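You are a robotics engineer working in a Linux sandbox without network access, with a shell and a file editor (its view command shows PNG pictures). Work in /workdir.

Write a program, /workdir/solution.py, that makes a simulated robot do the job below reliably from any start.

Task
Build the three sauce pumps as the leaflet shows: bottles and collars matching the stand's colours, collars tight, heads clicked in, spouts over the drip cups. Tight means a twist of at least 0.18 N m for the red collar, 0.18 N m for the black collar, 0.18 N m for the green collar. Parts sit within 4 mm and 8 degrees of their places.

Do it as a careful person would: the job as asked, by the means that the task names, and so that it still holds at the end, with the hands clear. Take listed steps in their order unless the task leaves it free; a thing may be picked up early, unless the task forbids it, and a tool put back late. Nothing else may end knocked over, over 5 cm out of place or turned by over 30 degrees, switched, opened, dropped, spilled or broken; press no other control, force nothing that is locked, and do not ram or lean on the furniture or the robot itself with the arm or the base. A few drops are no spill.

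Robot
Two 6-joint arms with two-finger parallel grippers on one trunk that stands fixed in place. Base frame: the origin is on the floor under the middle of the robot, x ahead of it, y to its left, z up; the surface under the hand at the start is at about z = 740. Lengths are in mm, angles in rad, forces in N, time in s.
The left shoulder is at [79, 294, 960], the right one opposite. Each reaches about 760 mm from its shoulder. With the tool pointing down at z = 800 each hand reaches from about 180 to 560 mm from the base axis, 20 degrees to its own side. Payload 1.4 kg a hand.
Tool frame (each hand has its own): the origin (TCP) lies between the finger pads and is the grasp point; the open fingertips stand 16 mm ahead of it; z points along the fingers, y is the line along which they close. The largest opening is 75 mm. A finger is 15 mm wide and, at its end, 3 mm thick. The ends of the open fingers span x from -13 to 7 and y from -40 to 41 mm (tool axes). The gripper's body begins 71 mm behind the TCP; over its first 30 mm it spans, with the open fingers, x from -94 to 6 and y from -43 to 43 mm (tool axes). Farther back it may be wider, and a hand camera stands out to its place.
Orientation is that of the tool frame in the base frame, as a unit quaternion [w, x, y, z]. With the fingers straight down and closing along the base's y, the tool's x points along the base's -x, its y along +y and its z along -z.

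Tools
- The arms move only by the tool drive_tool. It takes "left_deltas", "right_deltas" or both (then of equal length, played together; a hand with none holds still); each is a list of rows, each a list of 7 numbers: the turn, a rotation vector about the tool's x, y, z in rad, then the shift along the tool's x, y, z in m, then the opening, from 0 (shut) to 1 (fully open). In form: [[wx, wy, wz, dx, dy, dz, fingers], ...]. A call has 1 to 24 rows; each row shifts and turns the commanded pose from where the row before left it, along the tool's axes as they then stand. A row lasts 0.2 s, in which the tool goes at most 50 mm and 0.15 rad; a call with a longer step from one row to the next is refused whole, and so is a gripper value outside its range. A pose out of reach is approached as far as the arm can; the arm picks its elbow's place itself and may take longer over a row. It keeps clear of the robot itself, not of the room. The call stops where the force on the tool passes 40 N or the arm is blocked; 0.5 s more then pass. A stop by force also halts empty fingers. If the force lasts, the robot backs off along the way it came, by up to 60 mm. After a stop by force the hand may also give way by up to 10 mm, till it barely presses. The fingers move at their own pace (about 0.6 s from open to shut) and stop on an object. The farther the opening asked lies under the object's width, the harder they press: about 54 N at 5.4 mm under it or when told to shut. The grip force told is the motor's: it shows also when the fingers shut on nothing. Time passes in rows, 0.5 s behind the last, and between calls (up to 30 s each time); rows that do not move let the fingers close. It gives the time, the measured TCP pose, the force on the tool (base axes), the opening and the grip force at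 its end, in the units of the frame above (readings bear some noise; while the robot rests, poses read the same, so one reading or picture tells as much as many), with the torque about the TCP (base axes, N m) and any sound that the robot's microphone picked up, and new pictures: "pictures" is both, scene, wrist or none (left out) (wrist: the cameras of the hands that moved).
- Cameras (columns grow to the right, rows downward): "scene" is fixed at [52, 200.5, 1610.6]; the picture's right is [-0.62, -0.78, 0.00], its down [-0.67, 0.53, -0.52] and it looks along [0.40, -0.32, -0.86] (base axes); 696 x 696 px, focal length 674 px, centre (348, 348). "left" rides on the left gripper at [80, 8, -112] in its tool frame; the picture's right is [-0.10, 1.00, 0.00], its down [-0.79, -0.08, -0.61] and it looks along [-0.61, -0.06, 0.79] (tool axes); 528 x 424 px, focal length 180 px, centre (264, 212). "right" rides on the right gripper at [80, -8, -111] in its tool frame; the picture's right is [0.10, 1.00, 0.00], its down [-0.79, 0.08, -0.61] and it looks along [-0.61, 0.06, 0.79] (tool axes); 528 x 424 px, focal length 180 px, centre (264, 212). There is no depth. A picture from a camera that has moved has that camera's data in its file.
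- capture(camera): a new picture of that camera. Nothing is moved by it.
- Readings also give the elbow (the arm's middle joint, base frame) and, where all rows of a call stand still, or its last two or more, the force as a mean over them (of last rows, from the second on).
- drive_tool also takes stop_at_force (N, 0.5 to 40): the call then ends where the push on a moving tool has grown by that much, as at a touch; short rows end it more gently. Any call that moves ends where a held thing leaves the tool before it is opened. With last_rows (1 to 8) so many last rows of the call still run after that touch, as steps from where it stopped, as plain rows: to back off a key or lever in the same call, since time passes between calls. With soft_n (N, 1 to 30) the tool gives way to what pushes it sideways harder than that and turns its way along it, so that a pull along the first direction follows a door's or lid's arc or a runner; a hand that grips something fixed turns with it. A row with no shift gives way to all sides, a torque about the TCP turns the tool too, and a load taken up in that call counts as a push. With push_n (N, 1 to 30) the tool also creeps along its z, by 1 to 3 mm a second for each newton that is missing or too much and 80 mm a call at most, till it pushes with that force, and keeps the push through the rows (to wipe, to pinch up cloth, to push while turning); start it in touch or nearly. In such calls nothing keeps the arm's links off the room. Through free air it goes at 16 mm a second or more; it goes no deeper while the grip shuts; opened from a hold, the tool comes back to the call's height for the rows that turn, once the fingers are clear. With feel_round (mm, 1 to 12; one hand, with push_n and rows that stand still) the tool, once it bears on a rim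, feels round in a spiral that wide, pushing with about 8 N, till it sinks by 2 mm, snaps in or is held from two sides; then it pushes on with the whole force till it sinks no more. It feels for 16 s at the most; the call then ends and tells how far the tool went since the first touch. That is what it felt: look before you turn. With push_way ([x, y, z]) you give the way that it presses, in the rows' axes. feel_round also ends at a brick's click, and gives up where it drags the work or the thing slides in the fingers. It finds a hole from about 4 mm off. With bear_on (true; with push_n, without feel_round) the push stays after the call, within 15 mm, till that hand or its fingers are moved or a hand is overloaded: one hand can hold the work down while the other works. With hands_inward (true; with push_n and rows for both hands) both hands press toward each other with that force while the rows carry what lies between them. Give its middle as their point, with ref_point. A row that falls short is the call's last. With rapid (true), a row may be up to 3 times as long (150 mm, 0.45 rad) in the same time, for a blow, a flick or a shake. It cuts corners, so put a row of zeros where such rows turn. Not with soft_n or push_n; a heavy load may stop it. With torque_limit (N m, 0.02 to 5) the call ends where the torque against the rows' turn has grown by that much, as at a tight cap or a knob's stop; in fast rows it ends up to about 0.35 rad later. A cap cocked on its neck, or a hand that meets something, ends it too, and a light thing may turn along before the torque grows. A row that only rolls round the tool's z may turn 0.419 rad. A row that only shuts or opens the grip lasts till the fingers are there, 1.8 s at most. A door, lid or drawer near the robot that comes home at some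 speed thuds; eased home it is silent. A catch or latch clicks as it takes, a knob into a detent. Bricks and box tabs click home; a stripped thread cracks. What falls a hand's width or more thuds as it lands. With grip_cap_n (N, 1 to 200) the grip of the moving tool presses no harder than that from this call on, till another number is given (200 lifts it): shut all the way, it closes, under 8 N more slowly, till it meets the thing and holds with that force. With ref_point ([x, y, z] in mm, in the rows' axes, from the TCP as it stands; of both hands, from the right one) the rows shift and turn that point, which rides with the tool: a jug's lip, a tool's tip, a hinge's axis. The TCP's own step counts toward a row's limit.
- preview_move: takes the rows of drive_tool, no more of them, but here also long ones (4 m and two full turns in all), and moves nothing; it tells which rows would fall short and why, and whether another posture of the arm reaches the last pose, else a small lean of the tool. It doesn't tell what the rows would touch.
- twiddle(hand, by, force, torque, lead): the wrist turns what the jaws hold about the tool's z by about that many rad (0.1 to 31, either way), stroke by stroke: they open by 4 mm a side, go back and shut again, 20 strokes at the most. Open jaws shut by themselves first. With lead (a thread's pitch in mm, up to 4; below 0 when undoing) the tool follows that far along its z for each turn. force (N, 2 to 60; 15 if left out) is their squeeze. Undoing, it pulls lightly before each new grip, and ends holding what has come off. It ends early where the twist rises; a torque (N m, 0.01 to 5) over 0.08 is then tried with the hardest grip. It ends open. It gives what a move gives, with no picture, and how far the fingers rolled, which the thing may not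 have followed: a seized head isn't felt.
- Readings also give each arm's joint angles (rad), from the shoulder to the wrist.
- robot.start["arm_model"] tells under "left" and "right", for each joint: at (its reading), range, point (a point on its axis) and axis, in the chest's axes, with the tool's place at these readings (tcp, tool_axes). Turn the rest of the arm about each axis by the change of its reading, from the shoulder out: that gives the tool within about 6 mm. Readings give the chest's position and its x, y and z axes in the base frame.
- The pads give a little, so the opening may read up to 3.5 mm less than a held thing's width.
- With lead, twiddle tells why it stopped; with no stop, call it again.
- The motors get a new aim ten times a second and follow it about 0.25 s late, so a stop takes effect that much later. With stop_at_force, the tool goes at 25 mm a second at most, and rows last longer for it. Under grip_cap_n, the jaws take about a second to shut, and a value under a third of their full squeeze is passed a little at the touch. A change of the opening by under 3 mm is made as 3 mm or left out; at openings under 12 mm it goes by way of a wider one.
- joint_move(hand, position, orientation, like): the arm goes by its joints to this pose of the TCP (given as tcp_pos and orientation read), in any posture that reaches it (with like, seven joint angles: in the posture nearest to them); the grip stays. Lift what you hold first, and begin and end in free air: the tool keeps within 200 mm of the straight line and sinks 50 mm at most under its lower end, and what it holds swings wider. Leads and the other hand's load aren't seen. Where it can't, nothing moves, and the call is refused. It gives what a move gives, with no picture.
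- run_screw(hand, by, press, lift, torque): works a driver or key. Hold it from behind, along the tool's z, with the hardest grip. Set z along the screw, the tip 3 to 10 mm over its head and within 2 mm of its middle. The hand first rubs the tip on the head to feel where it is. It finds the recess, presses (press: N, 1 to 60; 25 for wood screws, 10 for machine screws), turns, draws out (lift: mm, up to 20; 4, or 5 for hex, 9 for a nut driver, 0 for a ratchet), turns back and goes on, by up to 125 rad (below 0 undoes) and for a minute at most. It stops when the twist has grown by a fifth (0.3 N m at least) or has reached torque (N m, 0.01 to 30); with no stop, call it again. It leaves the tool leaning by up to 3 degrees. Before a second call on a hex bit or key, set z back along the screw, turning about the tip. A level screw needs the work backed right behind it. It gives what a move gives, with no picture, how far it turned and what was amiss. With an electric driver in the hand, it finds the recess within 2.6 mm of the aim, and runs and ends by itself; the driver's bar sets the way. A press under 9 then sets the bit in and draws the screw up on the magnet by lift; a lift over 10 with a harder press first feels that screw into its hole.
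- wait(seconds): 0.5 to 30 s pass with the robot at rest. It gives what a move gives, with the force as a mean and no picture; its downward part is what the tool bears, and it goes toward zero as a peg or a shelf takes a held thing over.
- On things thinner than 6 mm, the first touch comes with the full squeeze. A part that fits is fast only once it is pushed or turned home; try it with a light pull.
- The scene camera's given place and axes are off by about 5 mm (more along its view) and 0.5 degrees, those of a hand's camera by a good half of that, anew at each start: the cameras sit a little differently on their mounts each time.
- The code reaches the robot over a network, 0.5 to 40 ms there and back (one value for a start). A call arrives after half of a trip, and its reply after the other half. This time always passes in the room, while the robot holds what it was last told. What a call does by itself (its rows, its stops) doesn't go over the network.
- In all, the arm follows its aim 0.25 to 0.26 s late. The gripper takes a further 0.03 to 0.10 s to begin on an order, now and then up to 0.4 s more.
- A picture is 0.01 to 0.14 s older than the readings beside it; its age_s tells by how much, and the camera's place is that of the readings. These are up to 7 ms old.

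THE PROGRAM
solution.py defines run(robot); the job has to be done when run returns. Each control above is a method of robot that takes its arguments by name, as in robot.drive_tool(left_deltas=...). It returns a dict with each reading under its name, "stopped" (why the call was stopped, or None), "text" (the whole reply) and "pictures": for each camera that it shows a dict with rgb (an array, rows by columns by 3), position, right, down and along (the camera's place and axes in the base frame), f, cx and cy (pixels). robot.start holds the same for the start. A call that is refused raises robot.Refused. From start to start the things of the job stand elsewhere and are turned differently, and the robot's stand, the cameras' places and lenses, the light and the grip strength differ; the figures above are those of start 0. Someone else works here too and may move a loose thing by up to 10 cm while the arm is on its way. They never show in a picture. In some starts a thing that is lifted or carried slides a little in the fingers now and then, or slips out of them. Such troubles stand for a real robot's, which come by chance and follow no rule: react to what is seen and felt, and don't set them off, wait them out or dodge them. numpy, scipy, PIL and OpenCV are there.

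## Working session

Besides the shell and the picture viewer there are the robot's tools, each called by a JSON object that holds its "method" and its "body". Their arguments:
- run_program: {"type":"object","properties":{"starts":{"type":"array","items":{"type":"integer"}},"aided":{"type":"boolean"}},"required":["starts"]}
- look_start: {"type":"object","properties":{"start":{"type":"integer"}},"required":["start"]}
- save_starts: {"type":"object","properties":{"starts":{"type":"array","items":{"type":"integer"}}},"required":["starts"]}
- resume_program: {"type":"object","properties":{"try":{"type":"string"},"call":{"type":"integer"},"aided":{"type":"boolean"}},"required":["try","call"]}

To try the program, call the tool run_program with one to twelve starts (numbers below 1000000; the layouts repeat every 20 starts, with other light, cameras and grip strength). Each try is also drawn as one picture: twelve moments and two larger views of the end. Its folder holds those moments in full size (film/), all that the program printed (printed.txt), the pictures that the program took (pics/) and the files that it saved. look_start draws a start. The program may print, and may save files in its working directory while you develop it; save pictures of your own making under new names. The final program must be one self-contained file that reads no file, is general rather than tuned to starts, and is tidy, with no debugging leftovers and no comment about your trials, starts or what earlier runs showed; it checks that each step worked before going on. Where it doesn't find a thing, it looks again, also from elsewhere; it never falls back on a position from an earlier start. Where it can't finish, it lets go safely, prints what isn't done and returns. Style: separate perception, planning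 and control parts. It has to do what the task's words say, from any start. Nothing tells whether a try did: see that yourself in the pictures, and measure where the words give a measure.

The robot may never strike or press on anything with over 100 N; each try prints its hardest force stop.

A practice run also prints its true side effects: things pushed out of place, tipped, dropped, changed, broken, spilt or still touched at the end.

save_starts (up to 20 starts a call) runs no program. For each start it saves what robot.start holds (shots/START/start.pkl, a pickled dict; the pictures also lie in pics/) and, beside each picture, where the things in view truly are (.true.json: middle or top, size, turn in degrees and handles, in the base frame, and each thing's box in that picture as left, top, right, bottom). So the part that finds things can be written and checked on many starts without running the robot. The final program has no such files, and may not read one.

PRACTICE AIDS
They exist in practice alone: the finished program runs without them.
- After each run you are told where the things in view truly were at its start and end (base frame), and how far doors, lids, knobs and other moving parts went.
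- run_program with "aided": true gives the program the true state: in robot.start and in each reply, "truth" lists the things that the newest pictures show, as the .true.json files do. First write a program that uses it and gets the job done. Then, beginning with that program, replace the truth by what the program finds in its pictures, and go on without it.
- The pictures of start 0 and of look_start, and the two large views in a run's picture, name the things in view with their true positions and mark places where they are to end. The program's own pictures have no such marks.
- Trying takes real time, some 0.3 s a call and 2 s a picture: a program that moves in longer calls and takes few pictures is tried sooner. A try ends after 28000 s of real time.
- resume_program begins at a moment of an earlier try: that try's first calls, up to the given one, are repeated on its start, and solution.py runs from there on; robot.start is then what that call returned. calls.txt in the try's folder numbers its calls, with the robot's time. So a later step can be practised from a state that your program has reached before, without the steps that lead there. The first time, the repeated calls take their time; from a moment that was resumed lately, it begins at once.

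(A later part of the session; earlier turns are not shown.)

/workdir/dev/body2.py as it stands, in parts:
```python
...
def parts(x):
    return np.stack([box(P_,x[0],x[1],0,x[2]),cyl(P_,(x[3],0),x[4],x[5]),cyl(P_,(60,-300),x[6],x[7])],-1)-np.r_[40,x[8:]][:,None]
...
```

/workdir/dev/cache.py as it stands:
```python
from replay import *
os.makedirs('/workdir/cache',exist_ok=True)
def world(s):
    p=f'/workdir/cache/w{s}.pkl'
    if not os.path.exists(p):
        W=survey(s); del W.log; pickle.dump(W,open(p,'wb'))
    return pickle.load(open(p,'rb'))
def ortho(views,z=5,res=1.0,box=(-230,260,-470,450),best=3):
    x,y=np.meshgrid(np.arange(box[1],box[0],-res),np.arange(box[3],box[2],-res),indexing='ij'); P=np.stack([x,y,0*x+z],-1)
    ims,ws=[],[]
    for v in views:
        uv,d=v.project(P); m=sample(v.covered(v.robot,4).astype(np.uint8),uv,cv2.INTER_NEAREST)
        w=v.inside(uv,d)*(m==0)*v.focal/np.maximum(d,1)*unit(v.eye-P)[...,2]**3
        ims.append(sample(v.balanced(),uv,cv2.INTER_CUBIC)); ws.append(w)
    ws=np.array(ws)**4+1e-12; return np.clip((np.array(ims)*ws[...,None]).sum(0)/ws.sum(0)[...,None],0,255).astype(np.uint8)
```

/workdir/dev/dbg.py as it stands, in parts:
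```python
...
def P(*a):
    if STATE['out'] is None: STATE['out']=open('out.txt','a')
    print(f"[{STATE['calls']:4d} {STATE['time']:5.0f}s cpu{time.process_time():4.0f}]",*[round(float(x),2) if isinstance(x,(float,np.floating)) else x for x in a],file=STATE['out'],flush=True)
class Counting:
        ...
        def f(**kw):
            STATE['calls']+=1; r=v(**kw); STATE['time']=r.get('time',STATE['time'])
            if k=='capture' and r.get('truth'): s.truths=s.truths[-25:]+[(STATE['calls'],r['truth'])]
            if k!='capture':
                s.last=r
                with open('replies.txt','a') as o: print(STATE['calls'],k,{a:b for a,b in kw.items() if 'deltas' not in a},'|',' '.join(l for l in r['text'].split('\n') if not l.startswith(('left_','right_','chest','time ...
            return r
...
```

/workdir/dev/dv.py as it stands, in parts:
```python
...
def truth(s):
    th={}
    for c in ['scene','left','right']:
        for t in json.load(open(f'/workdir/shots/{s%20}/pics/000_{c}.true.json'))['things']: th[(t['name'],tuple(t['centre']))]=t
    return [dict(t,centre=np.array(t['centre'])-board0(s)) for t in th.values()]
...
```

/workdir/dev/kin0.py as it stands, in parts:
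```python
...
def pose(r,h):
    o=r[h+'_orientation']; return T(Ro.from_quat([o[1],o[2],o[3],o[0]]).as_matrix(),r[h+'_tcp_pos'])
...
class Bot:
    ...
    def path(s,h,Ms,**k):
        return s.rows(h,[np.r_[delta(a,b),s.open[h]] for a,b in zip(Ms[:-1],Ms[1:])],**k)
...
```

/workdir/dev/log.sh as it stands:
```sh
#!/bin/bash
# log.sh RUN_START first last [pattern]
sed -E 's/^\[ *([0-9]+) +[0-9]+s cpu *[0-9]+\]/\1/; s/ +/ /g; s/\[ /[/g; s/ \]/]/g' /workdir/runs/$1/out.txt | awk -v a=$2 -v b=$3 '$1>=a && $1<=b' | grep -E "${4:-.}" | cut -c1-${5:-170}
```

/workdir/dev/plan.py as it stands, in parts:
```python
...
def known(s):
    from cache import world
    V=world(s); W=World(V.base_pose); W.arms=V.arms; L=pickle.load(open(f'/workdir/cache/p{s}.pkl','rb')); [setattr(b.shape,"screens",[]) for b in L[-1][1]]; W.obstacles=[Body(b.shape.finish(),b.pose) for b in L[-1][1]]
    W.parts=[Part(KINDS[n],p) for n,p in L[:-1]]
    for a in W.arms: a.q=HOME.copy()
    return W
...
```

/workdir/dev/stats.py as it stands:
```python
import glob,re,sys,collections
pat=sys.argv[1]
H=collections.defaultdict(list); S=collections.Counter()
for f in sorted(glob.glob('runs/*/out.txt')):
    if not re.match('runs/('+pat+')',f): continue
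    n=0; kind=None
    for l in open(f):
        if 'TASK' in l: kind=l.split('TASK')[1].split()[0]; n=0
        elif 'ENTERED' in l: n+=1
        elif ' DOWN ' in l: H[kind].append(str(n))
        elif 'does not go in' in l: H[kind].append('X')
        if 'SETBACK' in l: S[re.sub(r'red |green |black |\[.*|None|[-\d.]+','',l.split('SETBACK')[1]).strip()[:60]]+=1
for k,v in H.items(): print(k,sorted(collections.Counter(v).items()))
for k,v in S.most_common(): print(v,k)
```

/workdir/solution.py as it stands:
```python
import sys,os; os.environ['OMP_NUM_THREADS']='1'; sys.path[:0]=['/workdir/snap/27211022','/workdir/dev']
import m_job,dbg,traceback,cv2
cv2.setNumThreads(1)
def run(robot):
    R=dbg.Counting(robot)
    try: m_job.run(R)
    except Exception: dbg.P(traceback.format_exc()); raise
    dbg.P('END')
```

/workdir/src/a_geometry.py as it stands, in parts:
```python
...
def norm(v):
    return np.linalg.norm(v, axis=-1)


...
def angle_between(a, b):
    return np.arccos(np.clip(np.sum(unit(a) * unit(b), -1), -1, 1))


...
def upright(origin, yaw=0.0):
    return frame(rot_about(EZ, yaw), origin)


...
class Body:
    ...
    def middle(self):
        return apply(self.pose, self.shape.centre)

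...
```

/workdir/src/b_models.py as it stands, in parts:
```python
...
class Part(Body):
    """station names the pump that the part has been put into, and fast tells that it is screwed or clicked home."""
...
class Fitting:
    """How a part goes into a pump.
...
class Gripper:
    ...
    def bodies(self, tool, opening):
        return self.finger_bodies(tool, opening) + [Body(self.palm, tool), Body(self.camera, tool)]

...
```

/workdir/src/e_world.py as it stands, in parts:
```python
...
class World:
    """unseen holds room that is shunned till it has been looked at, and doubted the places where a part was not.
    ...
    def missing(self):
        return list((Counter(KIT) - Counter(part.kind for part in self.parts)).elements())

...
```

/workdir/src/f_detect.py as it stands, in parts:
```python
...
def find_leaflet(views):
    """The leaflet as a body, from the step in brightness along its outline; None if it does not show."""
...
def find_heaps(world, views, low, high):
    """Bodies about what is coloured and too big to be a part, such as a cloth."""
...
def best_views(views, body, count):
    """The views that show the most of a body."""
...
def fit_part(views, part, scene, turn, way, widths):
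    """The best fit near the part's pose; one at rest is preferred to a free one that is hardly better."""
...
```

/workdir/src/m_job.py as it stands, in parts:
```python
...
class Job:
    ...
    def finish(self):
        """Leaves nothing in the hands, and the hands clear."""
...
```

```bash
cd /workdir; cat > /tmp/d5.py <<'E'
import sys,os; os.environ['OMP_NUM_THREADS']='1'; sys.path[:0]=['/workdir/src','/workdir/dev']
from plan import *
from cache import world
from dv import truth
def fix(V):
    for v in V.views:
        for b in v.robot:
            if not hasattr(b.shape,'screens') or not hasattr(b.shape,'ridges'): b.shape.screens=getattr(b.shape,'screens',[]); b.shape.finish()
for s in range(20):
    W=known(s); V=world(s); fix(V); T=truth(s); out=[]
    for pl in IN_RACK:
        p=Part(TUBE,upright(pl)); scene=FIXTURE+W.obstacles
        near=best_views(V.views[1:],p,7); f=fit_part(near,p,scene,0.03,1,(2,1,0.7))
        t=any(norm(x['centre']-p.middle)<8 for x in T); k=any(norm(q.middle-p.middle)<8 for q in W.parts)
        out.append(f"{'T' if t else '-'}{'k' if k else ' '} {f.count:4d} {f.support:.2f}")
    print(s,' | '.join(out),flush=True)
E
python /tmp/d5.py
```

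```text
0 -   430 0.17 | -   499 0.09 | Tk  491 0.69
1 -   397 0.15 | -   496 0.11 | -   477 0.15
2 -   427 0.18 | -   433 0.12 | Tk  465 0.64
3 -   378 0.17 | -   461 0.14 | -   488 0.12
4 -   461 0.16 | -   469 0.14 | -   452 0.14
5 -   411 0.14 | -   448 0.13 | -   459 0.11
6 -   434 0.15 | -   435 0.14 | -   451 0.17
7 -   355 0.20 | -   482 0.12 | -   471 0.16
8 -   359 0.12 | -   466 0.12 | Tk  488 0.57
9 -   415 0.14 | -   441 0.17 | -   442 0.14
10 -   382 0.19 | -   428 0.16 | -   482 0.13
11 -   384 0.18 | -   430 0.11 | -   455 0.17
12 -   417 0.20 | -   452 0.13 | Tk  488 0.63
13 -   442 0.18 | -   434 0.15 | -   371 0.15
14 -   498 0.28 | -   489 0.20 | Tk  541 0.65
15 -   365 0.15 | Tk  447 0.68 | Tk  484 0.67
16 -   390 0.19 | -   460 0.19 | Tk  476 0.63
17 -   456 0.18 | -   485 0.12 | -   441 0.14
18 -   392 0.22 | -   448 0.15 | Tk  481 0.70
19 -   518 0.12 | -   484 0.11 | Tk  427 0.53
```

```bash
cd /workdir; dev/e <<'E'
sub('f_detect','''def find_missing(world, views, low, high, names=tuple(FITTINGS)):
    """Adds to the world the missing parts, of these names, that the views show between two corners."""
''','''def find_racked_tubes(world, views):
    """Tubes that hang in the rack hardly stand out from the table behind them, so each hole is tried by outlines."""
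    for tube in (Part(TUBE, upright(place)) for place in IN_RACK):
        near = best_views(views, tube, 7)
        if near and TUBE in world.missing() and all(norm(part.middle - tube.middle) > 20 for part in world.parts):
            fit = fit_part(near, tube, world.bodies(), 0.03, 1, (2, 1, 0.7))
            if fit.count > 120 and fit.support > 0.42:
                world.parts.append(Part(TUBE, fit.pose))
                world.parts[-1].debug = (2, fit.support, fit.count, [])  #dbg
                P('  found racked', tube.middle, fit.support)  #dbg


def find_missing(world, views, low, high, names=tuple(FITTINGS)):
    """Adds to the world the missing parts, of these names, that the views show between two corners."""
    if TUBE.name in names:
        find_racked_tubes(world, views)
''')
E
cat > dev/det.py <<'E'
from plan import *
from cache import world
from dv import truth
np.set_printoptions(precision=2,suppress=True,linewidth=200)
def fixed(s):
    V=world(s)
    for v in V.views:
        for b in v.robot:
            if not hasattr(b.shape,'screens') or not hasattr(b.shape,'ridges'): b.shape.screens=getattr(b.shape,'screens',[]); b.shape.finish()
    return V
def run(s):
    V=fixed(s); W=World(V.base_pose); W.arms=V.arms; views=V.views[1:]; W.obstacles=[find_leaflet(V.views)]; T=truth(s); out=[]; t0=time.time()
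    find_missing(W,views,WORK_LOW,WORK_HIGH,['bottle']); W.obstacles+=find_heaps(W,V.views,ROOM_LOW,ROOM_HIGH); find_missing(W,views,WORK_LOW,WORK_HIGH)
    for k in set(W.missing()): out.append(f'{s:2d} MISSING {k}; rejected '+'; '.join(f'{p.kind} {p.middle.round(0)} {p.debug[0]:.2f} {p.debug[1]:.2f}' for p in [p for p in W.rejected if p.kind.material==k.material][:3]))
    for p in W.parts:
        c=[x for x in T if p.kind.name.split()[-1] in x['name'] and p.kind.colour in x['name']]
        x=min(c,key=lambda x:norm(x['centre']-p.middle)) if c else None
        tilt=np.degrees(angle_between(p.pose[:3,2],EZ)); err=norm(x['centre']-p.middle) if x else 99
        if p.kind==SPRING: tilt=min(tilt,180-tilt)
        if (err<3 and abs(tilt-x['tilt'])<6) or (err>40 and p.debug[0]>1.6 and (len(c)<3 and p.kind.colour=='' or not c)): continue
        out.append(f"{s:2d} {str(p.kind):13s} {p.middle.round(0)} tilt {tilt:4.0f} | err {err:5.1f} tilt {x['tilt'] if x else -1:3d} of {len(c)} | merit {p.debug[0]:.2f} sup {p.debug[1]:.2f} n {p.debug[2]}")
    pickle.dump([(str(p.kind),p.pose) for p in W.parts]+[('obstacles',W.obstacles)],open(f'/workdir/cache/p{s}.pkl','wb'))
    return '\n'.join(out)
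if __name__=='__main__':
    from multiprocessing import Pool
    with Pool(2) as PP:
        for o in PP.imap(run,[int(a) for a in sys.argv[1:]] or range(20)): o and print(o,flush=True)
E
cp -r cache /tmp/cache_old 2>/dev/null; time python dev/det.py
```

```text
 3 MISSING spring; rejected spring [ 187. -323.   -3.] 1.05 0.26; spring [ 170. -248.    8.] 0.87 0.25; spring [ 138. -255.   21.] 0.75 0.29
 3 MISSING tube; rejected tube [-41.  35.  19.] 0.80 0.25; tube [-40. -37.  19.] 0.75 0.24; tube [-42.  30.  19.] 0.72 0.26
 3 black collar  [ 41. 277.   8.] tilt  180 | err   0.2 tilt   0 of 1 | merit 2.04 sup 0.70 n 295
 3 spring        [-124. -367.    5.] tilt    4 | err   3.2 tilt   0 of 3 | merit 1.30 sup 0.36 n 131
 4 green bottle  [208. 279.  18.] tilt   90 | err  25.6 tilt  90 of 1 | merit 1.20 sup 0.42 n 531
 6 green bottle  [208. 295.  18.] tilt   90 | err  25.1 tilt  90 of 1 | merit 1.12 sup 0.36 n 512
 6 red collar    [ 77. 335.  21.] tilt   90 | err  17.6 tilt   0 of 1 | merit 1.21 sup 0.37 n 265
 7 spring        [227. 117.  -3.] tilt   90 | err 254.6 tilt   0 of 3 | merit 1.28 sup 0.42 n 100
 8 drip cup      [-167.  230.   16.] tilt  180 | err   8.7 tilt  32 of 3 | merit 1.32 sup 0.50 n 296
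 8 tube          [ 162. -165.   12.] tilt   82 | err   7.6 tilt  89 of 3 | merit 1.46 sup 0.54 n 329
 8 spring        [176. -73.   7.] tilt   90 | err   4.4 tilt  70 of 3 | merit 1.27 sup 0.38 n 179
 8 spring        [223. 203.  -3.] tilt   90 | err 280.9 tilt  70 of 3 | merit 1.03 sup 0.41 n 83
12 MISSING head; rejected head [-16.  -9.  17.] 0.96 0.29; head [-130. -225.  -17.] 0.24 0.31; head [-143. -195.    6.] 0.75 0.32
16 spring        [216.  85.  -3.] tilt   90 | err 169.6 tilt   0 of 3 | merit 1.01 sup 0.39 n 51
17 MISSING tube; rejected tube [-40.  33.  18.] 0.79 0.26; tube [-221.  356.   49.] 0.34 0.13; tube [ 157. -332.   60.] 0.71 0.30
17 spring        [ 157. -262.   18.] tilt    0 | err 111.0 tilt   0 of 2 | merit 1.44 sup 0.43 n 155
18 spring        [176. -19.   7.] tilt   90 | err   5.2 tilt  70 of 3 | merit 1.53 sup 0.51 n 181
19 head          [-38.  29.  17.] tilt   90 | err 129.8 tilt  89 of 2 | merit 1.03 sup 0.30 n 458
real	4m29.033s
user	8m33.072s
sys	0m16.014s
```

```bash
cd /workdir
time python dev/plan.py 2 10 11 13 17 18 | cut -c1-220; python dev/mk.py dev
```

```text
 2 tube          at [  84. -217.   12.] up 0.1 cost 9.9 t 3.5 r(66,-224,20 w8 tilt38) r(-119,59,19 w8 tilt37) r(-118,131,25 w21 tilt25) r(51,-75,132 w21 tilt60)
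 2 head          at [ -91. -344.    9.] up -0.0 cost 11.9 t 1.3 r(-64,-341,23 w10 tilt17) r(-43,208,24 w10 tilt17) r(-58,188,24 w28 tilt36) r(55,-10,171 w28 tilt60)
10 tube          at [ 159. -339.   10.] up 0.2 cost 14.1 t 6.1 r(134,-284,26 w21 tilt69)
10 head          at [-127.  -71.    9.] up 0.0 cost 10.0 t 1.7 r(-139,-62,21 w8 tilt8) r(-32,185,21 w8 tilt9) l(-61,195,26 w28 tilt21) l(43,78,157 w28 tilt90)
10 head          at [-101. -208.    9.] up -0.0 cost 9.8 t 1.2 r(-116,-211,20 w8 tilt8) r(-104,237,21 w8 tilt9) r(-104,208,25 w28 tilt36) r(53,-11,163 w28 tilt60)
11 EARLY black collar  at [147.  52.   8.] up 1.0 cost 500.0 -> 2.3 t 1.1 r(142,49,21 w41 tilt30) r(-76,274,21 w41 tilt30)
11 tube          at [  72. -178.   12.] up 0.1 cost 9.4 t 2.6 r(56,-170,21 w8 tilt30) r(-118,134,21 w8 tilt27) l(-101,204,25 w21 tilt33) l(49,79,133 w21 tilt50)
11 tube          at [139. -13.  12.] up -0.0 cost 12.2 t 4.1 r(113,-36,23 w8 tilt31) r(-118,131,18 w8 tilt27) l(-82,214,25 w21 tilt33) l(51,4,133 w21 tilt50)
11 tube          at [ 159. -312.    5.] up 0.0 cost 15.5 t 4.2 r(204,-329,16 w21 tilt44)
13 EARLY tube          at [150. -14.   9.] up 0.2 cost 500.0 -> 3.3 t 1.8 r(124,-57,24 w21 tilt28) r(-115,244,23 w21 tilt33)
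13 tube          at [ 142. -359.   12.] up -0.0 cost 11.7 t 3.0 r(112,-363,17 w8 tilt50)
17 tube          at [153. -23.  12.] up -0.1 cost 10.4 t 3.9 r(143,-39,22 w8 tilt35) r(-130,211,16 w8 tilt47) l(-137,285,24 w21 tilt34) l(51,4,133 w21 tilt50)
17 head          at [-111.  -29.   10.] up 0.0 cost 11.5 t 1.9 r(-102,-8,18 w8 tilt50) r(31,91,172 w8 tilt47)
18 EARLY spring        at [176. -19.   7.] up 0.0 cost 500.0 -> 6.9 t 1.6 r(159,-22,17 w14 tilt32) r(-110,227,17 w14 tilt30)
18 tube          at [ 147. -112.   11.] up -0.0 cost 11.7 t 2.5 r(156,-103,21 w21 tilt29) r(-104,-155,23 w21 tilt39) r(-107,-197,24 w21 tilt25) r(54,-85,134 w21 tilt60)
18 head          at [ -37. -413.   -0.] up -0.0 cost 11.3 t 1.3 r(-45,-395,10 w8 tilt24) r(35,16,168 w8 tilt68)
18 head          at [  60. -281.   10.] up 0.0 cost 10.5 t 1.4 r(82,-283,23 w10 tilt38) r(-115,-74,22 w10 tilt39) r(-141,-68,25 w28 tilt26) r(51,-91,168 w28 tilt75)
real	0m52.290s
user	1m32.707s
sys	0m0.401s
```

{"method": "run_program", "body": {"starts": [10,11,13,16,17,18,0,3,8,15,2,4], "aided": true}}

```text
start 10: the program ran to its end; ended at 1617 s after 1318 calls; force stops 0; side effects: none; picture: runs/042_start10/film.png
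truly, at the start (base frame, mm): red bottle middle [465.0, 10.0, 802.0], turned -90.0 degrees; pump tube middle [422.0, -411.0, 761.0], turned -151.0 degrees; spring middle [446.0, -509.0, 768.0], turned 54.0 degrees; drip cup middle [265.0, -204.0, 755.0], turned 175.0 degrees; black bottle middle [566.0, -15.0, 802.0], turned -85.0 degrees; pump tube middle [609.0, -315.0, 758.0], turned 20.0 degrees; spring middle [364.0, -375.0, 768.0], turned -82.0 degrees; drip cup middle [582.0, -212.0, 760.0], turned 161.0 degrees; green bottle middle [638.0, 79.0, 792.0], turned -32.0 degrees; pump tube middle [599.0, -579.0, 758.0], turned -164.0 degrees; spring middle [506.0, -618.0, 758.0], turned 105.0 degrees; drip cup middle [272.0, -52.0, 757.0], turned -138.0 degrees; red collar middle [493.0, -55.0, 758.0], turned 180.0 degrees; pump head middle [313.0, -312.0, 760.0], turned -112.0 degrees; black collar middle [349.0, 106.0, 758.0], turned -90.0 degrees; pump head middle [339.0, -449.0, 760.0], turned -65.0 degrees
truly, at the end (base frame, mm): red bottle middle [500.0, -165.0, 810.0], turned -92.0 degrees; pump tube middle [499.0, -165.0, 828.0], turned 174.0 degrees; drip cup middle [432.0, -323.0, 768.0], turned 3.0 degrees; black bottle middle [500.0, -244.0, 810.0], turned -90.0 degrees; pump tube middle [499.0, -244.0, 828.0], turned -49.0 degrees; spring middle [500.0, -165.0, 882.0], turned -60.0 degrees; drip cup middle [433.0, -164.0, 768.0], turned 121.0 degrees; green bottle middle [498.0, -325.0, 810.0], turned -91.0 degrees; pump tube middle [497.0, -325.0, 828.0], turned 166.0 degrees; drip cup middle [433.0, -244.0, 768.0], turned -67.0 degrees; red collar middle [500.0, -165.0, 858.0], turned 147.0 degrees; pump head middle [470.0, -243.0, 897.0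], turned -92.0 degrees; black collar middle [500.0, -244.0, 858.0], turned -155.0 degrees; pump head middle [470.0, -164.0, 897.0], turned -92.0 degrees; green collar middle [498.0, -325.0, 858.0], turned 16.0 degrees; pump head middle [468.0, -324.0, 897.0], turned -92.0 degrees
All three pumps are built.

start 11: the program ran to its end; ended at 546 s after 349 calls; force stops 0; side effects: none; picture: runs/042_start11/film.png
truly, at the start (base frame, mm): red bottle middle [460.0, 236.0, 802.0], turned -48.0 degrees; pump tube middle [578.0, -103.0, 761.0], turned 123.0 degrees; spring middle [468.0, -335.0, 768.0], turned -134.0 degrees; drip cup middle [283.0, 4.0, 760.0], turned 136.0 degrees; black bottle middle [559.0, 122.0, 802.0], turned 95.0 degrees; pump tube middle [512.0, -267.0, 762.0], turned 60.0 degrees; spring middle [591.0, -183.0, 768.0], turned -176.0 degrees; drip cup middle [288.0, 215.0, 760.0], turned -121.0 degrees; green bottle middle [641.0, 192.0, 792.0], turned -73.0 degrees; pump tube middle [599.0, -402.0, 755.0], turned 78.0 degrees; spring middle [322.0, -440.0, 768.0], turned 94.0 degrees; drip cup middle [345.0, 108.0, 760.0], turned 152.0 degrees; red collar middle [444.0, 151.0, 758.0], turned -147.0 degrees; pump head middle [292.0, -148.0, 758.0], turned 157.0 degrees; black collar middle [587.0, -38.0, 758.0], turned 116.0 degrees; pump head middle [315.0, -341.0, 759.0], turned -170.0 degrees
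truly, at the end (base frame, mm): red bottle middle [495.0, -9.0, 810.0], turned -90.0 degrees; pump tube middle [494.0, -9.0, 828.0], turned 66.0 degrees; spring middle [469.0, -335.0, 768.0], turned -134.0 degrees; drip cup middle [429.0, -170.0, 768.0], turned -89.0 degrees; black bottle middle [496.0, -89.0, 810.0], turned 90.0 degrees; pump tube middle [497.0, -89.0, 828.0], turned 68.0 degrees; spring middle [591.0, -183.0, 768.0], turned -176.0 degrees; drip cup middle [429.0, -89.0, 768.0], turned 150.0 degrees; green bottle middle [496.0, -170.0, 810.0], turned -90.0 degrees; pump tube middle [598.0, -348.0, 755.0], turned 79.0 degrees; spring middle [322.0, -440.0, 768.0], turned 94.0 degrees; drip cup middle [429.0, -10.0, 768.0], turned -18.0 degrees; red collar middle [444.0, 151.0, 758.0], turned -147.0 degrees; pump head middle [292.0, -148.0, 758.0], turned 157.0 degrees; black collar middle [587.0, -38.0, 758.0], turned 116.0 degrees; pump head middle [315.0, -341.0, 759.0], turned -170.0 degrees
Not done: the tube of the green pump.
Not done: the collar of the red pump.
Not done: the collar of the black pump.
Not done: the collar of the green pump.
Not done: the spring of the red pump.
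Not done: the spring of the black pump.
Not done: the spring of the green pump.
Not done: the head of the red pump.
Not done: the head of the black pump.
Not done: the head of the green pump.

start 13: the program ran to its end; ended at 1277 s after 1021 calls; force stops 0; side effects: none; picture: runs/042_start13/film.png
truly, at the start (base frame, mm): red bottle middle [607.0, -10.0, 802.0], turned -97.0 degrees; pump tube middle [640.0, -204.0, 758.0], turned -34.0 degrees; spring middle [408.0, -286.0, 768.0], turned 145.0 degrees; drip cup middle [318.0, -99.0, 756.0], turned 109.0 degrees; black bottle middle [667.0, 137.0, 799.0], turned -129.0 degrees; pump tube middle [577.0, -435.0, 762.0], turned -125.0 degrees; spring middle [563.0, -340.0, 768.0], turned 178.0 degrees; drip cup middle [393.0, -18.0, 760.0], turned -81.0 degrees; green bottle middle [564.0, 133.0, 802.0], turned -102.0 degrees; pump tube middle [630.0, -549.0, 760.0], turned 97.0 degrees; spring middle [496.0, -590.0, 758.0], turned -15.0 degrees; drip cup middle [323.0, 160.0, 758.0], turned 71.0 degrees; red collar middle [304.0, 36.0, 748.0], turned -75.0 degrees; pump head middle [375.0, -375.0, 760.0], turned 136.0 degrees; black collar middle [478.0, 68.0, 758.0], turned -128.0 degrees; pump head middle [337.0, -219.0, 754.0], turned -154.0 degrees
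truly, at the end (base frame, mm): red bottle middle [546.0, -110.0, 810.0], turned -90.0 degrees; pump tube middle [546.0, -109.0, 828.0], turned 79.0 degrees; spring middle [547.0, -109.0, 882.0], turned -40.0 degrees; drip cup middle [480.0, -190.0, 768.0], turned -120.0 degrees; black bottle middle [546.0, -190.0, 810.0], turned -180.0 degrees; pump tube middle [546.0, -191.0, 828.0], turned 166.0 degrees; spring middle [546.0, -270.0, 882.0], turned -177.0 degrees; drip cup middle [480.0, -110.0, 768.0], turned 85.0 degrees; green bottle middle [546.0, -270.0, 810.0], turned 180.0 degrees; pump tube middle [546.0, -270.0, 828.0], turned 5.0 degrees; spring middle [547.0, -190.0, 882.0], turned 26.0 degrees; drip cup middle [479.0, -270.0, 768.0], turned -81.0 degrees; red collar middle [546.0, -110.0, 858.0], turned 7.0 degrees; pump head middle [517.0, -191.0, 897.0], turned -90.0 degrees; black collar middle [546.0, -190.0, 858.0], turned 152.0 degrees; pump head middle [516.0, -270.0, 897.0], turned -89.0 degrees
All three pumps are built.

start 16: the program ran to its end; ended at 1271 s after 1045 calls; force stops 0; side effects: none; picture: runs/042_start16/film.png
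truly, at the start (base frame, mm): red bottle middle [479.0, 8.0, 802.0], turned -131.0 degrees; pump tube middle [531.0, -444.0, 761.0], turned -103.0 degrees; spring middle [595.0, -294.0, 768.0], turned -139.0 degrees; drip cup middle [315.0, -130.0, 760.0], turned -90.0 degrees; black bottle middle [642.0, 92.0, 792.0], turned 15.0 degrees; pump tube middle [280.0, -444.0, 758.0], turned 22.0 degrees; spring middle [595.0, -262.0, 768.0], turned -104.0 degrees; drip cup middle [315.0, -52.0, 760.0], turned -90.0 degrees; green bottle middle [537.0, 136.0, 802.0], turned -7.0 degrees; pump tube middle [565.0, -500.0, 816.0], turned -90.0 degrees; spring middle [495.0, -575.0, 758.0], turned -131.0 degrees; drip cup middle [307.0, 102.0, 760.0], turned 35.0 degrees; red collar middle [380.0, -10.0, 758.0], turned -90.0 degrees; pump head middle [371.0, -390.0, 773.0], turned -90.0 degrees; black collar middle [252.0, -67.0, 748.0], turned -164.0 degrees; pump head middle [282.0, -246.0, 750.0], turned -112.0 degrees
truly, at the end (base frame, mm): red bottle middle [496.0, -110.0, 810.0], turned 179.0 degrees; pump tube middle [495.0, -270.0, 828.0], turned 112.0 degrees; spring middle [495.0, -271.0, 882.0], turned -179.0 degrees; drip cup middle [429.0, -189.0, 768.0], turned -31.0 degrees; black bottle middle [496.0, -189.0, 810.0], turned 1.0 degrees; pump tube middle [496.0, -109.0, 828.0], turned 159.0 degrees; spring middle [496.0, -190.0, 882.0], turned -135.0 degrees; drip cup middle [429.0, -110.0, 768.0], turned 76.0 degrees; green bottle middle [496.0, -270.0, 810.0], turned -91.0 degrees; pump tube middle [496.0, -190.0, 828.0], turned -102.0 degrees; spring middle [497.0, -109.0, 882.0], turned 146.0 degrees; drip cup middle [429.0, -269.0, 770.0],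 turned 71.0 degrees; red collar middle [496.0, -110.0, 858.0], turned 62.0 degrees; pump head middle [467.0, -108.0, 897.0], turned -91.0 degrees; black collar middle [496.0, -189.0, 858.0], turned -71.0 degrees; pump head middle [466.0, -270.0, 897.0], turned -91.0 degrees
All three pumps are built.

start 17: the program ran to its end; ended at 1552 s after 1126 calls; force stops 0; side effects: none; picture: runs/042_start17/film.png
truly, at the start (base frame, mm): red bottle middle [566.0, 72.0, 802.0], turned -176.0 degrees; pump tube middle [419.0, -365.0, 762.0], turned -91.0 degrees; drip cup middle [259.0, -77.0, 754.0], turned 32.0 degrees; black bottle middle [588.0, -58.0, 802.0], turned -100.0 degrees; pump tube middle [593.0, -163.0, 762.0], turned 145.0 degrees; spring middle [510.0, -333.0, 768.0], turned 83.0 degrees; drip cup middle [294.0, 40.0, 760.0], turned -78.0 degrees; green bottle middle [442.0, 197.0, 802.0], turned 110.0 degrees; pump tube middle [605.0, -484.0, 800.0], turned 32.0 degrees; spring middle [402.0, -531.0, 758.0], turned 85.0 degrees; drip cup middle [303.0, 117.0, 760.0], turned -141.0 degrees; red collar middle [380.0, 40.0, 758.0], turned -90.0 degrees; pump head middle [329.0, -169.0, 760.0], turned 162.0 degrees; black collar middle [380.0, 113.0, 758.0], turned -90.0 degrees; pump head middle [335.0, -289.0, 760.0], turned 140.0 degrees; green collar middle [462.0, 62.0, 758.0], turned -74.0 degrees
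truly, at the end (base frame, mm): red bottle middle [498.0, -64.0, 810.0], turned 179.0 degrees; pump tube middle [498.0, -63.0, 828.0], turned 74.0 degrees; spring middle [597.0, -406.0, 768.0], turned -120.0 degrees; drip cup middle [431.0, -222.0, 768.0], turned 161.0 degrees; black bottle middle [498.0, -142.0, 810.0], turned -90.0 degrees; pump tube middle [496.0, -224.0, 828.0], turned -143.0 degrees; spring middle [498.0, -142.0, 882.0], turned -27.0 degrees; drip cup middle [432.0, -143.0, 768.0], turned 63.0 degrees; green bottle middle [496.0, -223.0, 810.0], turned 90.0 degrees; pump tube middle [498.0, -142.0, 828.0], turned 46.0 degrees; spring middle [499.0, -63.0, 882.0], turned 149.0 degrees; drip cup middle [432.0, -63.0, 768.0], turned 39.0 degrees; red collar middle [498.0, -64.0, 858.0], turned -1.0 degrees; pump head middle [469.0, -62.0, 897.0], turned -92.0 degrees; black collar middle [498.0, -142.0, 858.0], turned -166.0 degrees; pump head middle [336.0, -291.0, 760.0], turned 139.0 degrees
Not done: the spring of the green pump.
Not done: the head of the green pump.

start 18: the program ran to its end; ended at 1644 s after 1255 calls; force stops 0; side effects: none; picture: runs/042_start18/film.png
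truly, at the start (base frame, mm): red bottle middle [631.0, -50.0, 802.0], turned -97.0 degrees; pump tube middle [585.0, -350.0, 761.0], turned -16.0 degrees; spring middle [668.0, -208.0, 752.0], turned -76.0 degrees; drip cup middle [378.0, -178.0, 760.0], turned 75.0 degrees; black bottle middle [537.0, 131.0, 802.0], turned 93.0 degrees; pump tube middle [636.0, -303.0, 760.0], turned 135.0 degrees; spring middle [636.0, -260.0, 768.0], turned 161.0 degrees; drip cup middle [497.0, 49.0, 760.0], turned 31.0 degrees; green bottle middle [649.0, 100.0, 802.0], turned -83.0 degrees; pump tube middle [615.0, -500.0, 816.0], turned -90.0 degrees; spring middle [528.0, -581.0, 758.0], turned 153.0 degrees; drip cup middle [316.0, 59.0, 756.0], turned -57.0 degrees; red collar middle [345.0, 153.0, 758.0], turned 96.0 degrees; pump head middle [549.0, -471.0, 760.0], turned -173.0 degrees; black collar middle [338.0, -25.0, 758.0], turned -51.0 degrees; pump head middle [345.0, -470.0, 754.0], turned 87.0 degrees
truly, at the end (base frame, mm): red bottle middle [546.0, -110.0, 810.0], turned -90.0 degrees; pump tube middle [546.0, -268.0, 828.0], turned 153.0 degrees; spring middle [547.0, -110.0, 882.0], turned -3.0 degrees; drip cup middle [479.0, -190.0, 768.0], turned 139.0 degrees; black bottle middle [545.0, -189.0, 810.0], turned 90.0 degrees; pump tube middle [546.0, -110.0, 828.0], turned 65.0 degrees; spring middle [545.0, -188.0, 882.0], turned 91.0 degrees; drip cup middle [479.0, -109.0, 768.0], turned 4.0 degrees; green bottle middle [546.0, -269.0, 810.0], turned -90.0 degrees; pump tube middle [545.0, -188.0, 828.0], turned -100.0 degrees; spring middle [558.0, -230.0, 810.0], turned -170.0 degrees; drip cup middle [479.0, -270.0, 768.0], turned 45.0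 degrees; red collar middle [546.0, -110.0, 858.0], turned 88.0 degrees; pump head middle [517.0, -268.0, 897.0], turned -91.0 degrees; black collar middle [545.0, -189.0, 858.0], turned 53.0 degrees; pump head middle [517.0, -109.0, 897.0], turned -92.0 degrees
All three pumps are built.

start 0: the program ran to its end; ended at 1400 s after 999 calls; force stops 1, the hardest at 40 N; side effects: none; picture: runs/042_start0/film.png
truly, at the start (base frame, mm): red bottle middle [504.0, 114.0, 802.0], turned 72.0 degrees; pump tube middle [582.0, -368.0, 765.0], turned 13.0 degrees; spring middle [673.0, -444.0, 758.0], turned 175.0 degrees; drip cup middle [320.0, -197.0, 756.0], turned 167.0 degrees; black bottle middle [608.0, 36.0, 802.0], turned 72.0 degrees; pump tube middle [410.0, -356.0, 762.0], turned -51.0 degrees; spring middle [672.0, -324.0, 747.0], turned -90.0 degrees; drip cup middle [469.0, 10.0, 760.0], turned 178.0 degrees; green bottle middle [610.0, 115.0, 802.0], turned -90.0 degrees; pump tube middle [615.0, -500.0, 816.0], turned -90.0 degrees; spring middle [471.0, -542.0, 768.0], turned -133.0 degrees; drip cup middle [365.0, 26.0, 760.0], turned -90.0 degrees; red collar middle [359.0, 131.0, 758.0], turned -92.0 degrees; pump head middle [377.0, -428.0, 760.0], turned -178.0 degrees; black collar middle [301.0, -17.0, 748.0], turned 26.0 degrees; pump head middle [383.0, -271.0, 760.0], turned 85.0 degrees
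truly, at the end (base frame, mm): red bottle middle [546.0, -109.0, 810.0], turned 0.0 degrees; pump tube middle [546.0, -270.0, 828.0], turned 100.0 degrees; spring middle [673.0, -444.0, 758.0], turned 175.0 degrees; drip cup middle [480.0, -270.0, 768.0], turned -31.0 degrees; black bottle middle [546.0, -189.0, 810.0], turned -1.0 degrees; pump tube middle [546.0, -109.0, 828.0], turned 24.0 degrees; drip cup middle [479.0, -110.0, 768.0], turned 162.0 degrees; green bottle middle [546.0, -270.0, 810.0], turned -180.0 degrees; pump tube middle [545.0, -190.0, 828.0], turned -79.0 degrees; spring middle [547.0, -109.0, 882.0], turned 131.0 degrees; drip cup middle [479.0, -190.0, 768.0], turned 105.0 degrees; red collar middle [546.0, -109.0, 858.0], turned -104.0 degrees; pump head middle [517.0, -270.0, 897.0], turned -89.0 degrees; black collar middle [546.0, -189.0, 858.0], turned 79.0 degrees; pump head middle [383.0, -271.0, 760.0], turned 85.0 degrees; green collar middle [546.0, -270.0, 858.0], turned 41.0 degrees
Not done: the spring of the black pump.
Not done: the head of the black pump.

start 3: the program ran to its end; ended at 1580 s after 1239 calls; force stops 0; side effects: none; picture: runs/042_start3/film.png
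truly, at the start (base frame, mm): red bottle middle [625.0, 155.0, 802.0], turned 170.0 degrees; pump tube middle [447.0, -322.0, 762.0], turned -45.0 degrees; spring middle [460.0, -86.0, 768.0], turned 123.0 degrees; drip cup middle [358.0, -3.0, 750.0], turned 156.0 degrees; black bottle middle [742.0, 306.0, 792.0], turned 162.0 degrees; pump tube middle [726.0, -140.0, 751.0], turned -167.0 degrees; spring middle [718.0, -286.0, 758.0], turned 101.0 degrees; drip cup middle [397.0, 79.0, 760.0], turned -151.0 degrees; green bottle middle [476.0, 309.0, 802.0], turned -175.0 degrees; pump tube middle [700.0, -349.0, 758.0], turned -147.0 degrees; spring middle [415.0, -408.0, 758.0], turned -30.0 degrees; drip cup middle [539.0, 123.0, 760.0], turned -171.0 degrees; red collar middle [366.0, 175.0, 754.0], turned 61.0 degrees; pump head middle [397.0, -145.0, 757.0], turned -124.0 degrees; black collar middle [581.0, 237.0, 758.0], turned 144.0 degrees; pump head middle [467.0, -241.0, 760.0], turned -121.0 degrees
truly, at the end (base frame, mm): red bottle middle [597.0, 37.0, 810.0], turned 180.0 degrees; pump tube middle [597.0, 37.0, 828.0], turned 174.0 degrees; spring middle [598.0, 37.0, 882.0], turned 103.0 degrees; drip cup middle [531.0, -43.0, 768.0], turned 91.0 degrees; black bottle middle [596.0, -44.0, 810.0], turned 90.0 degrees; pump tube middle [596.0, -45.0, 828.0], turned -102.0 degrees; spring middle [597.0, -124.0, 882.0], turned -58.0 degrees; drip cup middle [530.0, -123.0, 768.0], turned 15.0 degrees; green bottle middle [596.0, -124.0, 810.0], turned 179.0 degrees; pump tube middle [596.0, -124.0, 828.0], turned 122.0 degrees; drip cup middle [531.0, 37.0, 768.0], turned 179.0 degrees; red collar middle [597.0, 37.0, 858.0], turned -47.0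 degrees; pump head middle [568.0, 37.0, 897.0], turned -90.0 degrees; black collar middle [596.0, -44.0, 858.0], turned -144.0 degrees; pump head middle [567.0, -45.0, 897.0], turned -90.0 degrees; green collar middle [596.0, -124.0, 858.0], turned -46.0 degrees
/workdir/dev/dbg.py:33: RuntimeWarning: invalid value encountered in arccos
  t=h.tool; return f"{h.arm.name[0]}({t[0,3]:.0f},{t[1,3]:.0f},{t[2,3]:.0f} w{h.width:.0f} tilt{np.degrees(np.arccos(-t[2,2])):.0f})"
All three pumps are built.

start 8: the program ran to its end; ended at 1628 s after 1161 calls; force stops 0; side effects: none; picture: runs/042_start8/film.png
truly, at the start (base frame, mm): red bottle middle [498.0, 57.0, 802.0], turned -103.0 degrees; pump tube middle [654.0, -407.0, 755.0], turned 27.0 degrees; spring middle [668.0, -314.0, 753.0], turned 139.0 degrees; drip cup middle [365.0, -180.0, 760.0], turned -90.0 degrees; black bottle middle [601.0, -18.0, 802.0], turned 72.0 degrees; pump tube middle [664.0, -247.0, 752.0], turned -25.0 degrees; spring middle [405.0, -364.0, 768.0], turned 25.0 degrees; drip cup middle [390.0, -91.0, 760.0], turned -19.0 degrees; green bottle middle [683.0, 77.0, 792.0], turned 1.0 degrees; pump tube middle [615.0, -550.0, 816.0], turned -90.0 degrees; spring middle [551.0, -649.0, 758.0], turned 138.0 degrees; drip cup middle [325.0, -10.0, 758.0], turned -87.0 degrees; red collar middle [349.0, 55.0, 758.0], turned -10.0 degrees; pump head middle [384.0, -413.0, 760.0], turned -23.0 degrees; black collar middle [464.0, -73.0, 758.0], turned 18.0 degrees; pump head middle [392.0, -274.0, 760.0], turned 84.0 degrees
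truly, at the end (base frame, mm): red bottle middle [546.0, -159.0, 810.0], turned -180.0 degrees; pump tube middle [546.0, -239.0, 828.0], turned 99.0 degrees; spring middle [589.0, -481.0, 757.0], turned 141.0 degrees; drip cup middle [479.0, -240.0, 768.0], turned -17.0 degrees; black bottle middle [545.0, -239.0, 810.0], turned 0.0 degrees; pump tube middle [547.0, -160.0, 828.0], turned 171.0 degrees; drip cup middle [479.0, -160.0, 768.0], turned 14.0 degrees; green bottle middle [545.0, -320.0, 810.0], turned 179.0 degrees; pump tube middle [545.0, -320.0, 828.0], turned -103.0 degrees; spring middle [547.0, -239.0, 882.0], turned 104.0 degrees; drip cup middle [479.0, -320.0, 770.0], turned 108.0 degrees; red collar middle [546.0, -159.0, 858.0], turned -93.0 degrees; pump head middle [517.0, -159.0, 897.0], turned -91.0 degrees; black collar middle [545.0, -239.0, 858.0], turned -61.0 degrees; pump head middle [517.0, -239.0, 897.0], turned -91.0 degrees; green collar middle [545.0, -320.0, 858.0], turned 174.0 degrees
Not done: the spring of the green pump.
Not done: the head of the green pump.

start 15: the program ran to its end; ended at 1321 s after 1041 calls; force stops 0; side effects: none; picture: runs/042_start15/film.png
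truly, at the start (base frame, mm): red bottle middle [548.0, 156.0, 802.0], turned 59.0 degrees; pump tube middle [346.0, -277.0, 762.0], turned 112.0 degrees; spring middle [385.0, -356.0, 768.0], turned 54.0 degrees; drip cup middle [257.0, -123.0, 750.0], turned -129.0 degrees; black bottle middle [424.0, 99.0, 802.0], turned 28.0 degrees; pump tube middle [565.0, -395.0, 816.0], turned -90.0 degrees; spring middle [611.0, -409.0, 758.0], turned -177.0 degrees; drip cup middle [341.0, 16.0, 760.0], turned -26.0 degrees; green bottle middle [638.0, 201.0, 792.0], turned 170.0 degrees; pump tube middle [565.0, -450.0, 816.0], turned -90.0 degrees; spring middle [362.0, -486.0, 768.0], turned 73.0 degrees; drip cup middle [259.0, 66.0, 750.0], turned 15.0 degrees; red collar middle [300.0, 141.0, 758.0], turned 37.0 degrees; pump head middle [322.0, -199.0, 760.0], turned 170.0 degrees; black collar middle [463.0, 201.0, 758.0], turned -60.0 degrees; pump head middle [485.0, -316.0, 760.0], turned -38.0 degrees
truly, at the end (base frame, mm): red bottle middle [497.0, -64.0, 810.0], turned 90.0 degrees; spring middle [497.0, -144.0, 882.0], turned -42.0 degrees; drip cup middle [430.0, -144.0, 768.0], turned 14.0 degrees; black bottle middle [496.0, -144.0, 810.0], turned 0.0 degrees; pump tube middle [496.0, -224.0, 828.0], turned 42.0 degrees; green bottle middle [495.0, -224.0, 810.0], turned 90.0 degrees; pump tube middle [496.0, -144.0, 828.0], turned 172.0 degrees; drip cup middle [429.0, -224.0, 768.0], turned -21.0 degrees; pump head middle [467.0, -144.0, 897.0], turned -90.0 degrees; black collar middle [496.0, -144.0, 858.0], turned 36.0 degrees; green collar middle [495.0, -224.0, 858.0], turned -24.0 degrees; pump head middle [467.0, -223.0, 897.0], turned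 -93.0 degrees; red t-shirt middle [442.0, 352.0, 784.0], its own corners (two of the hem, then the upper outer ends) [[451.0, 258.0, 743.0], [423.0, 363.0, 742.0], [571.0, 272.0, 752.0], [383.0, 283.0, 741.0]], the middle of its top edge [475.0, 463.0, 745.0], 12% lying open
All three pumps are built.

start 2: the program ran to its end; ended at 1238 s after 1010 calls; force stops 0; side effects: none; picture: runs/042_start2/film.png
truly, at the start (base frame, mm): red bottle middle [466.0, 60.0, 802.0], turned 14.0 degrees; pump tube middle [524.0, -357.0, 761.0], turned 112.0 degrees; spring middle [481.0, -297.0, 768.0], turned -173.0 degrees; drip cup middle [275.0, -116.0, 758.0], turned -102.0 degrees; black bottle middle [579.0, -11.0, 802.0], turned 94.0 degrees; pump tube middle [312.0, -391.0, 762.0], turned 28.0 degrees; spring middle [565.0, -246.0, 768.0], turned -33.0 degrees; drip cup middle [295.0, -22.0, 760.0], turned -147.0 degrees; green bottle middle [547.0, 108.0, 802.0], turned 175.0 degrees; pump tube middle [565.0, -450.0, 816.0], turned -90.0 degrees; spring middle [368.0, -535.0, 758.0], turned 135.0 degrees; drip cup middle [263.0, 63.0, 755.0], turned 157.0 degrees; red collar middle [380.0, 40.0, 758.0], turned -90.0 degrees; pump head middle [400.0, -330.0, 760.0], turned -96.0 degrees; black collar middle [317.0, 164.0, 758.0], turned 12.0 degrees; pump head middle [316.0, -237.0, 760.0], turned 91.0 degrees
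truly, at the end (base frame, mm): red bottle middle [496.0, -60.0, 810.0], turned 0.0 degrees; pump tube middle [496.0, -220.0, 828.0], turned -108.0 degrees; spring middle [497.0, -140.0, 882.0], turned 61.0 degrees; drip cup middle [429.0, -140.0, 768.0], turned 26.0 degrees; black bottle middle [496.0, -140.0, 810.0], turned 91.0 degrees; pump tube middle [496.0, -60.0, 828.0], turned 81.0 degrees; spring middle [497.0, -220.0, 882.0], turned -10.0 degrees; drip cup middle [429.0, -60.0, 768.0], turned 30.0 degrees; green bottle middle [495.0, -220.0, 810.0], turned 88.0 degrees; pump tube middle [496.0, -140.0, 828.0], turned -59.0 degrees; drip cup middle [429.0, -220.0, 768.0], turned -121.0 degrees; red collar middle [496.0, -60.0, 858.0], turned -147.0 degrees; pump head middle [467.0, -140.0, 897.0], turned -89.0 degrees; black collar middle [496.0, -140.0, 858.0], turned 147.0 degrees; pump head middle [467.0, -60.0, 897.0], turned -90.0 degrees; green collar middle [495.0, -220.0, 858.0], turned 19.0 degrees
All three pumps are built.

start 4: the program ran to its end; ended at 1320 s after 1067 calls; force stops 0; side effects: none; picture: runs/042_start4/film.png
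truly, at the start (base frame, mm): red bottle middle [478.0, 79.0, 802.0], turned -90.0 degrees; pump tube middle [641.0, -292.0, 752.0], turned -157.0 degrees; spring middle [498.0, -299.0, 768.0], turned 34.0 degrees; drip cup middle [259.0, -123.0, 750.0], turned 154.0 degrees; black bottle middle [562.0, 43.0, 802.0], turned -28.0 degrees; pump tube middle [520.0, -380.0, 762.0], turned 41.0 degrees; spring middle [363.0, -294.0, 768.0], turned -147.0 degrees; drip cup middle [273.0, 40.0, 757.0], turned -103.0 degrees; green bottle middle [673.0, 142.0, 767.0], turned 5.0 degrees; pump tube middle [443.0, -442.0, 762.0], turned 175.0 degrees; spring middle [350.0, -471.0, 768.0], turned 52.0 degrees; drip cup middle [500.0, 193.0, 760.0], turned -150.0 degrees; red collar middle [349.0, 16.0, 758.0], turned -89.0 degrees; pump head middle [302.0, -247.0, 760.0], turned 110.0 degrees; black collar middle [412.0, 191.0, 758.0], turned 174.0 degrees; pump head middle [332.0, -368.0, 760.0], turned -111.0 degrees
truly, at the end (base frame, mm): red bottle middle [496.0, -61.0, 810.0], turned 0.0 degrees; pump tube middle [496.0, -60.0, 828.0], turned 173.0 degrees; spring middle [497.0, -220.0, 882.0], turned -96.0 degrees; drip cup middle [429.0, -140.0, 768.0], turned -77.0 degrees; black bottle middle [496.0, -139.0, 810.0], turned -90.0 degrees; pump tube middle [496.0, -220.0, 828.0], turned 44.0 degrees; spring middle [497.0, -139.0, 882.0], turned 97.0 degrees; drip cup middle [429.0, -220.0, 768.0], turned 13.0 degrees; green bottle middle [496.0, -220.0, 810.0], turned 179.0 degrees; pump tube middle [496.0, -139.0, 828.0], turned 136.0 degrees; spring middle [497.0, -60.0, 882.0], turned 137.0 degrees; drip cup middle [429.0, -60.0, 768.0], turned 11.0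 degrees; red collar middle [496.0, -61.0, 858.0], turned -141.0 degrees; pump head middle [467.0, -60.0, 897.0], turned -90.0 degrees; black collar middle [496.0, -139.0, 858.0], turned -121.0 degrees; pump head middle [467.0, -220.0, 897.0], turned -89.0 degrees
All three pumps are built.
```

```bash
cd /workdir
python dev/stats.py 042; dev/log.sh 042_start11 240 400 'PLAN|SETBACK|TASK|EARLY|SEARCH|towed|struck' 170 | uniq -c | head -50
```

```text
drip [('1', 39)]
bottle [('1', 35), ('4', 1)]
tube [('1', 35)]
collar [('1', 26), ('2', 7)]
spring [('1', 26), ('2', 4), ('X', 1)]
head [('1', 29), ('2', 1), ('X', 4)]
26 no free way
18 the spring is not where it was
7 out of reach
7 no spring can be taken
5 the fingers have missed the spring
4 the head does not go in
3 the drip cup does not sit right
3 the head is not clicked in with its spout over the cup
2 the tube is not where it was
1 stopped in row  (right hand): the force on the tool passed i
1 the spring does not go in
1 the head is not where it was
1 the head has left the hand
1 the collar is not where it was
1 the tube has left the hand
1 the bottle is not where it was
      1 250 PLAN leave tube [-95.02 278.19 55.4] 2.15 l(49,79,122 w21 tilt91)
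      1 264 TASK tube black place
      1 264 PLAN take tube [72.37 -177.72 12.23] 9.6 r(56,-170,21 w8 tilt31) r(-108,121,21 w8 tilt27) l(-94,192,25 w21 tilt33) l(51,4,133 w21 tilt50)
      1 278 PLAN leave tube [72.21 -178.56 54.28] 6.32 r(-108,122,20 w8 tilt28) l(-94,192,25 w21 tilt33) l(51,4,133 w21 tilt50)
      1 290 PLAN take tube [-104.57 140.33 11.4] 1.51 l(-94,193,24 w21 tilt33) l(51,4,133 w21 tilt50)
      1 304 PLAN leave tube [-104.78 140.01 53.96] 1.19 l(51,4,133 w20 tilt51)
      1 321 TASK tube green place
      1 321 PLAN take tube [158.14 -311.43 6.42] 14.14 r(206,-329,17 w21 tilt44)
      1 335 PLAN leave tube [156.69 -310.51 47.48] 6.3 r(-114,238,30 w20 tilt40) r(-116,242,24 w21 tilt25) r(56,-87,134 w21 tilt60)
      1 335 SETBACK no free way None
      1 337 TASK tube green place
      1 337 PLAN leave tube [160.35 -279.27 65.79] 6.35 r(-90,232,31 w20 tilt38) l(-89,235,25 w21 tilt23) l(52,-76,132 w21 tilt60)
      1 337 SETBACK no free way None
      1 338 TASK tube green place
      1 338 PLAN leave tube [162.19 -274.36 63.04] 0.76 r(-60,296,31 w20 tilt38)
      1 338 SETBACK no free way None
      1 339 TASK tube green place
      1 339 PLAN leave tube [151.41 -291.23 61.36] 6.37 r(-99,259,31 w20 tilt38) l(-100,262,25 w21 tilt25) l(52,-76,132 w21 tilt60)
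      1 339 SETBACK no free way None
      1 340 TASK tube green place
      1 340 PLAN leave tube [163.15 -258.08 64.68] 0.76 r(-114,196,31 w20 tilt38)
      1 340 SETBACK no free way None
      1 340 TASK tube green place
      1 340 PLAN leave tube [163.15 -258.08 64.68] 6.37 r(-99,265,31 w20 tilt38) l(-97,267,25 w21 tilt25) l(52,-76,132 w21 tilt60)
      1 340 SETBACK no free way None
      1 340 TASK tube green place
      1 340 PLAN leave tube [163.15 -258.08 64.68] 0.76 r(-135,213,31 w20 tilt38)
      1 340 SETBACK no free way None
      1 340 TASK collar black place
      1 340 PLAN leave tube [163.15 -258.08 64.68] 0.76 r(-126,269,31 w20 tilt38)
      1 340 SETBACK no free way None
      1 340 TASK collar black place
      1 340 PLAN leave tube [163.15 -258.08 64.68] 0.76 r(-77,272,31 w20 tilt38)
      1 340 SETBACK no free way None
      1 340 TASK collar red place
      1 340 PLAN leave tube [163.15 -258.08 64.68] 0.76 r(-137,268,31 w20 tilt38)
      1 340 SETBACK no free way None
      1 340 TASK collar red place
      1 340 PLAN leave tube [163.15 -258.08 64.68] 0.76 r(-106,296,31 w20 tilt38)
      1 340 SETBACK no free way None
      1 340 TASK collar black place
      1 340 PLAN leave tube [163.15 -258.08 64.68] 0.76 r(-102,274,31 w20 tilt38)
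      1 340 SETBACK no free way None
      1 340 TASK collar black place
      1 340 PLAN leave tube [163.15 -258.08 64.68] 0.76 r(-127,124,31 w20 tilt38)
      1 340 SETBACK no free way None
      1 340 TASK collar red place
      1 340 PLAN leave tube [163.15 -258.08 64.68] 0.76 r(-111,317,31 w20 tilt38)
      1 340 SETBACK no free way None
      1 340 TASK collar red place
```

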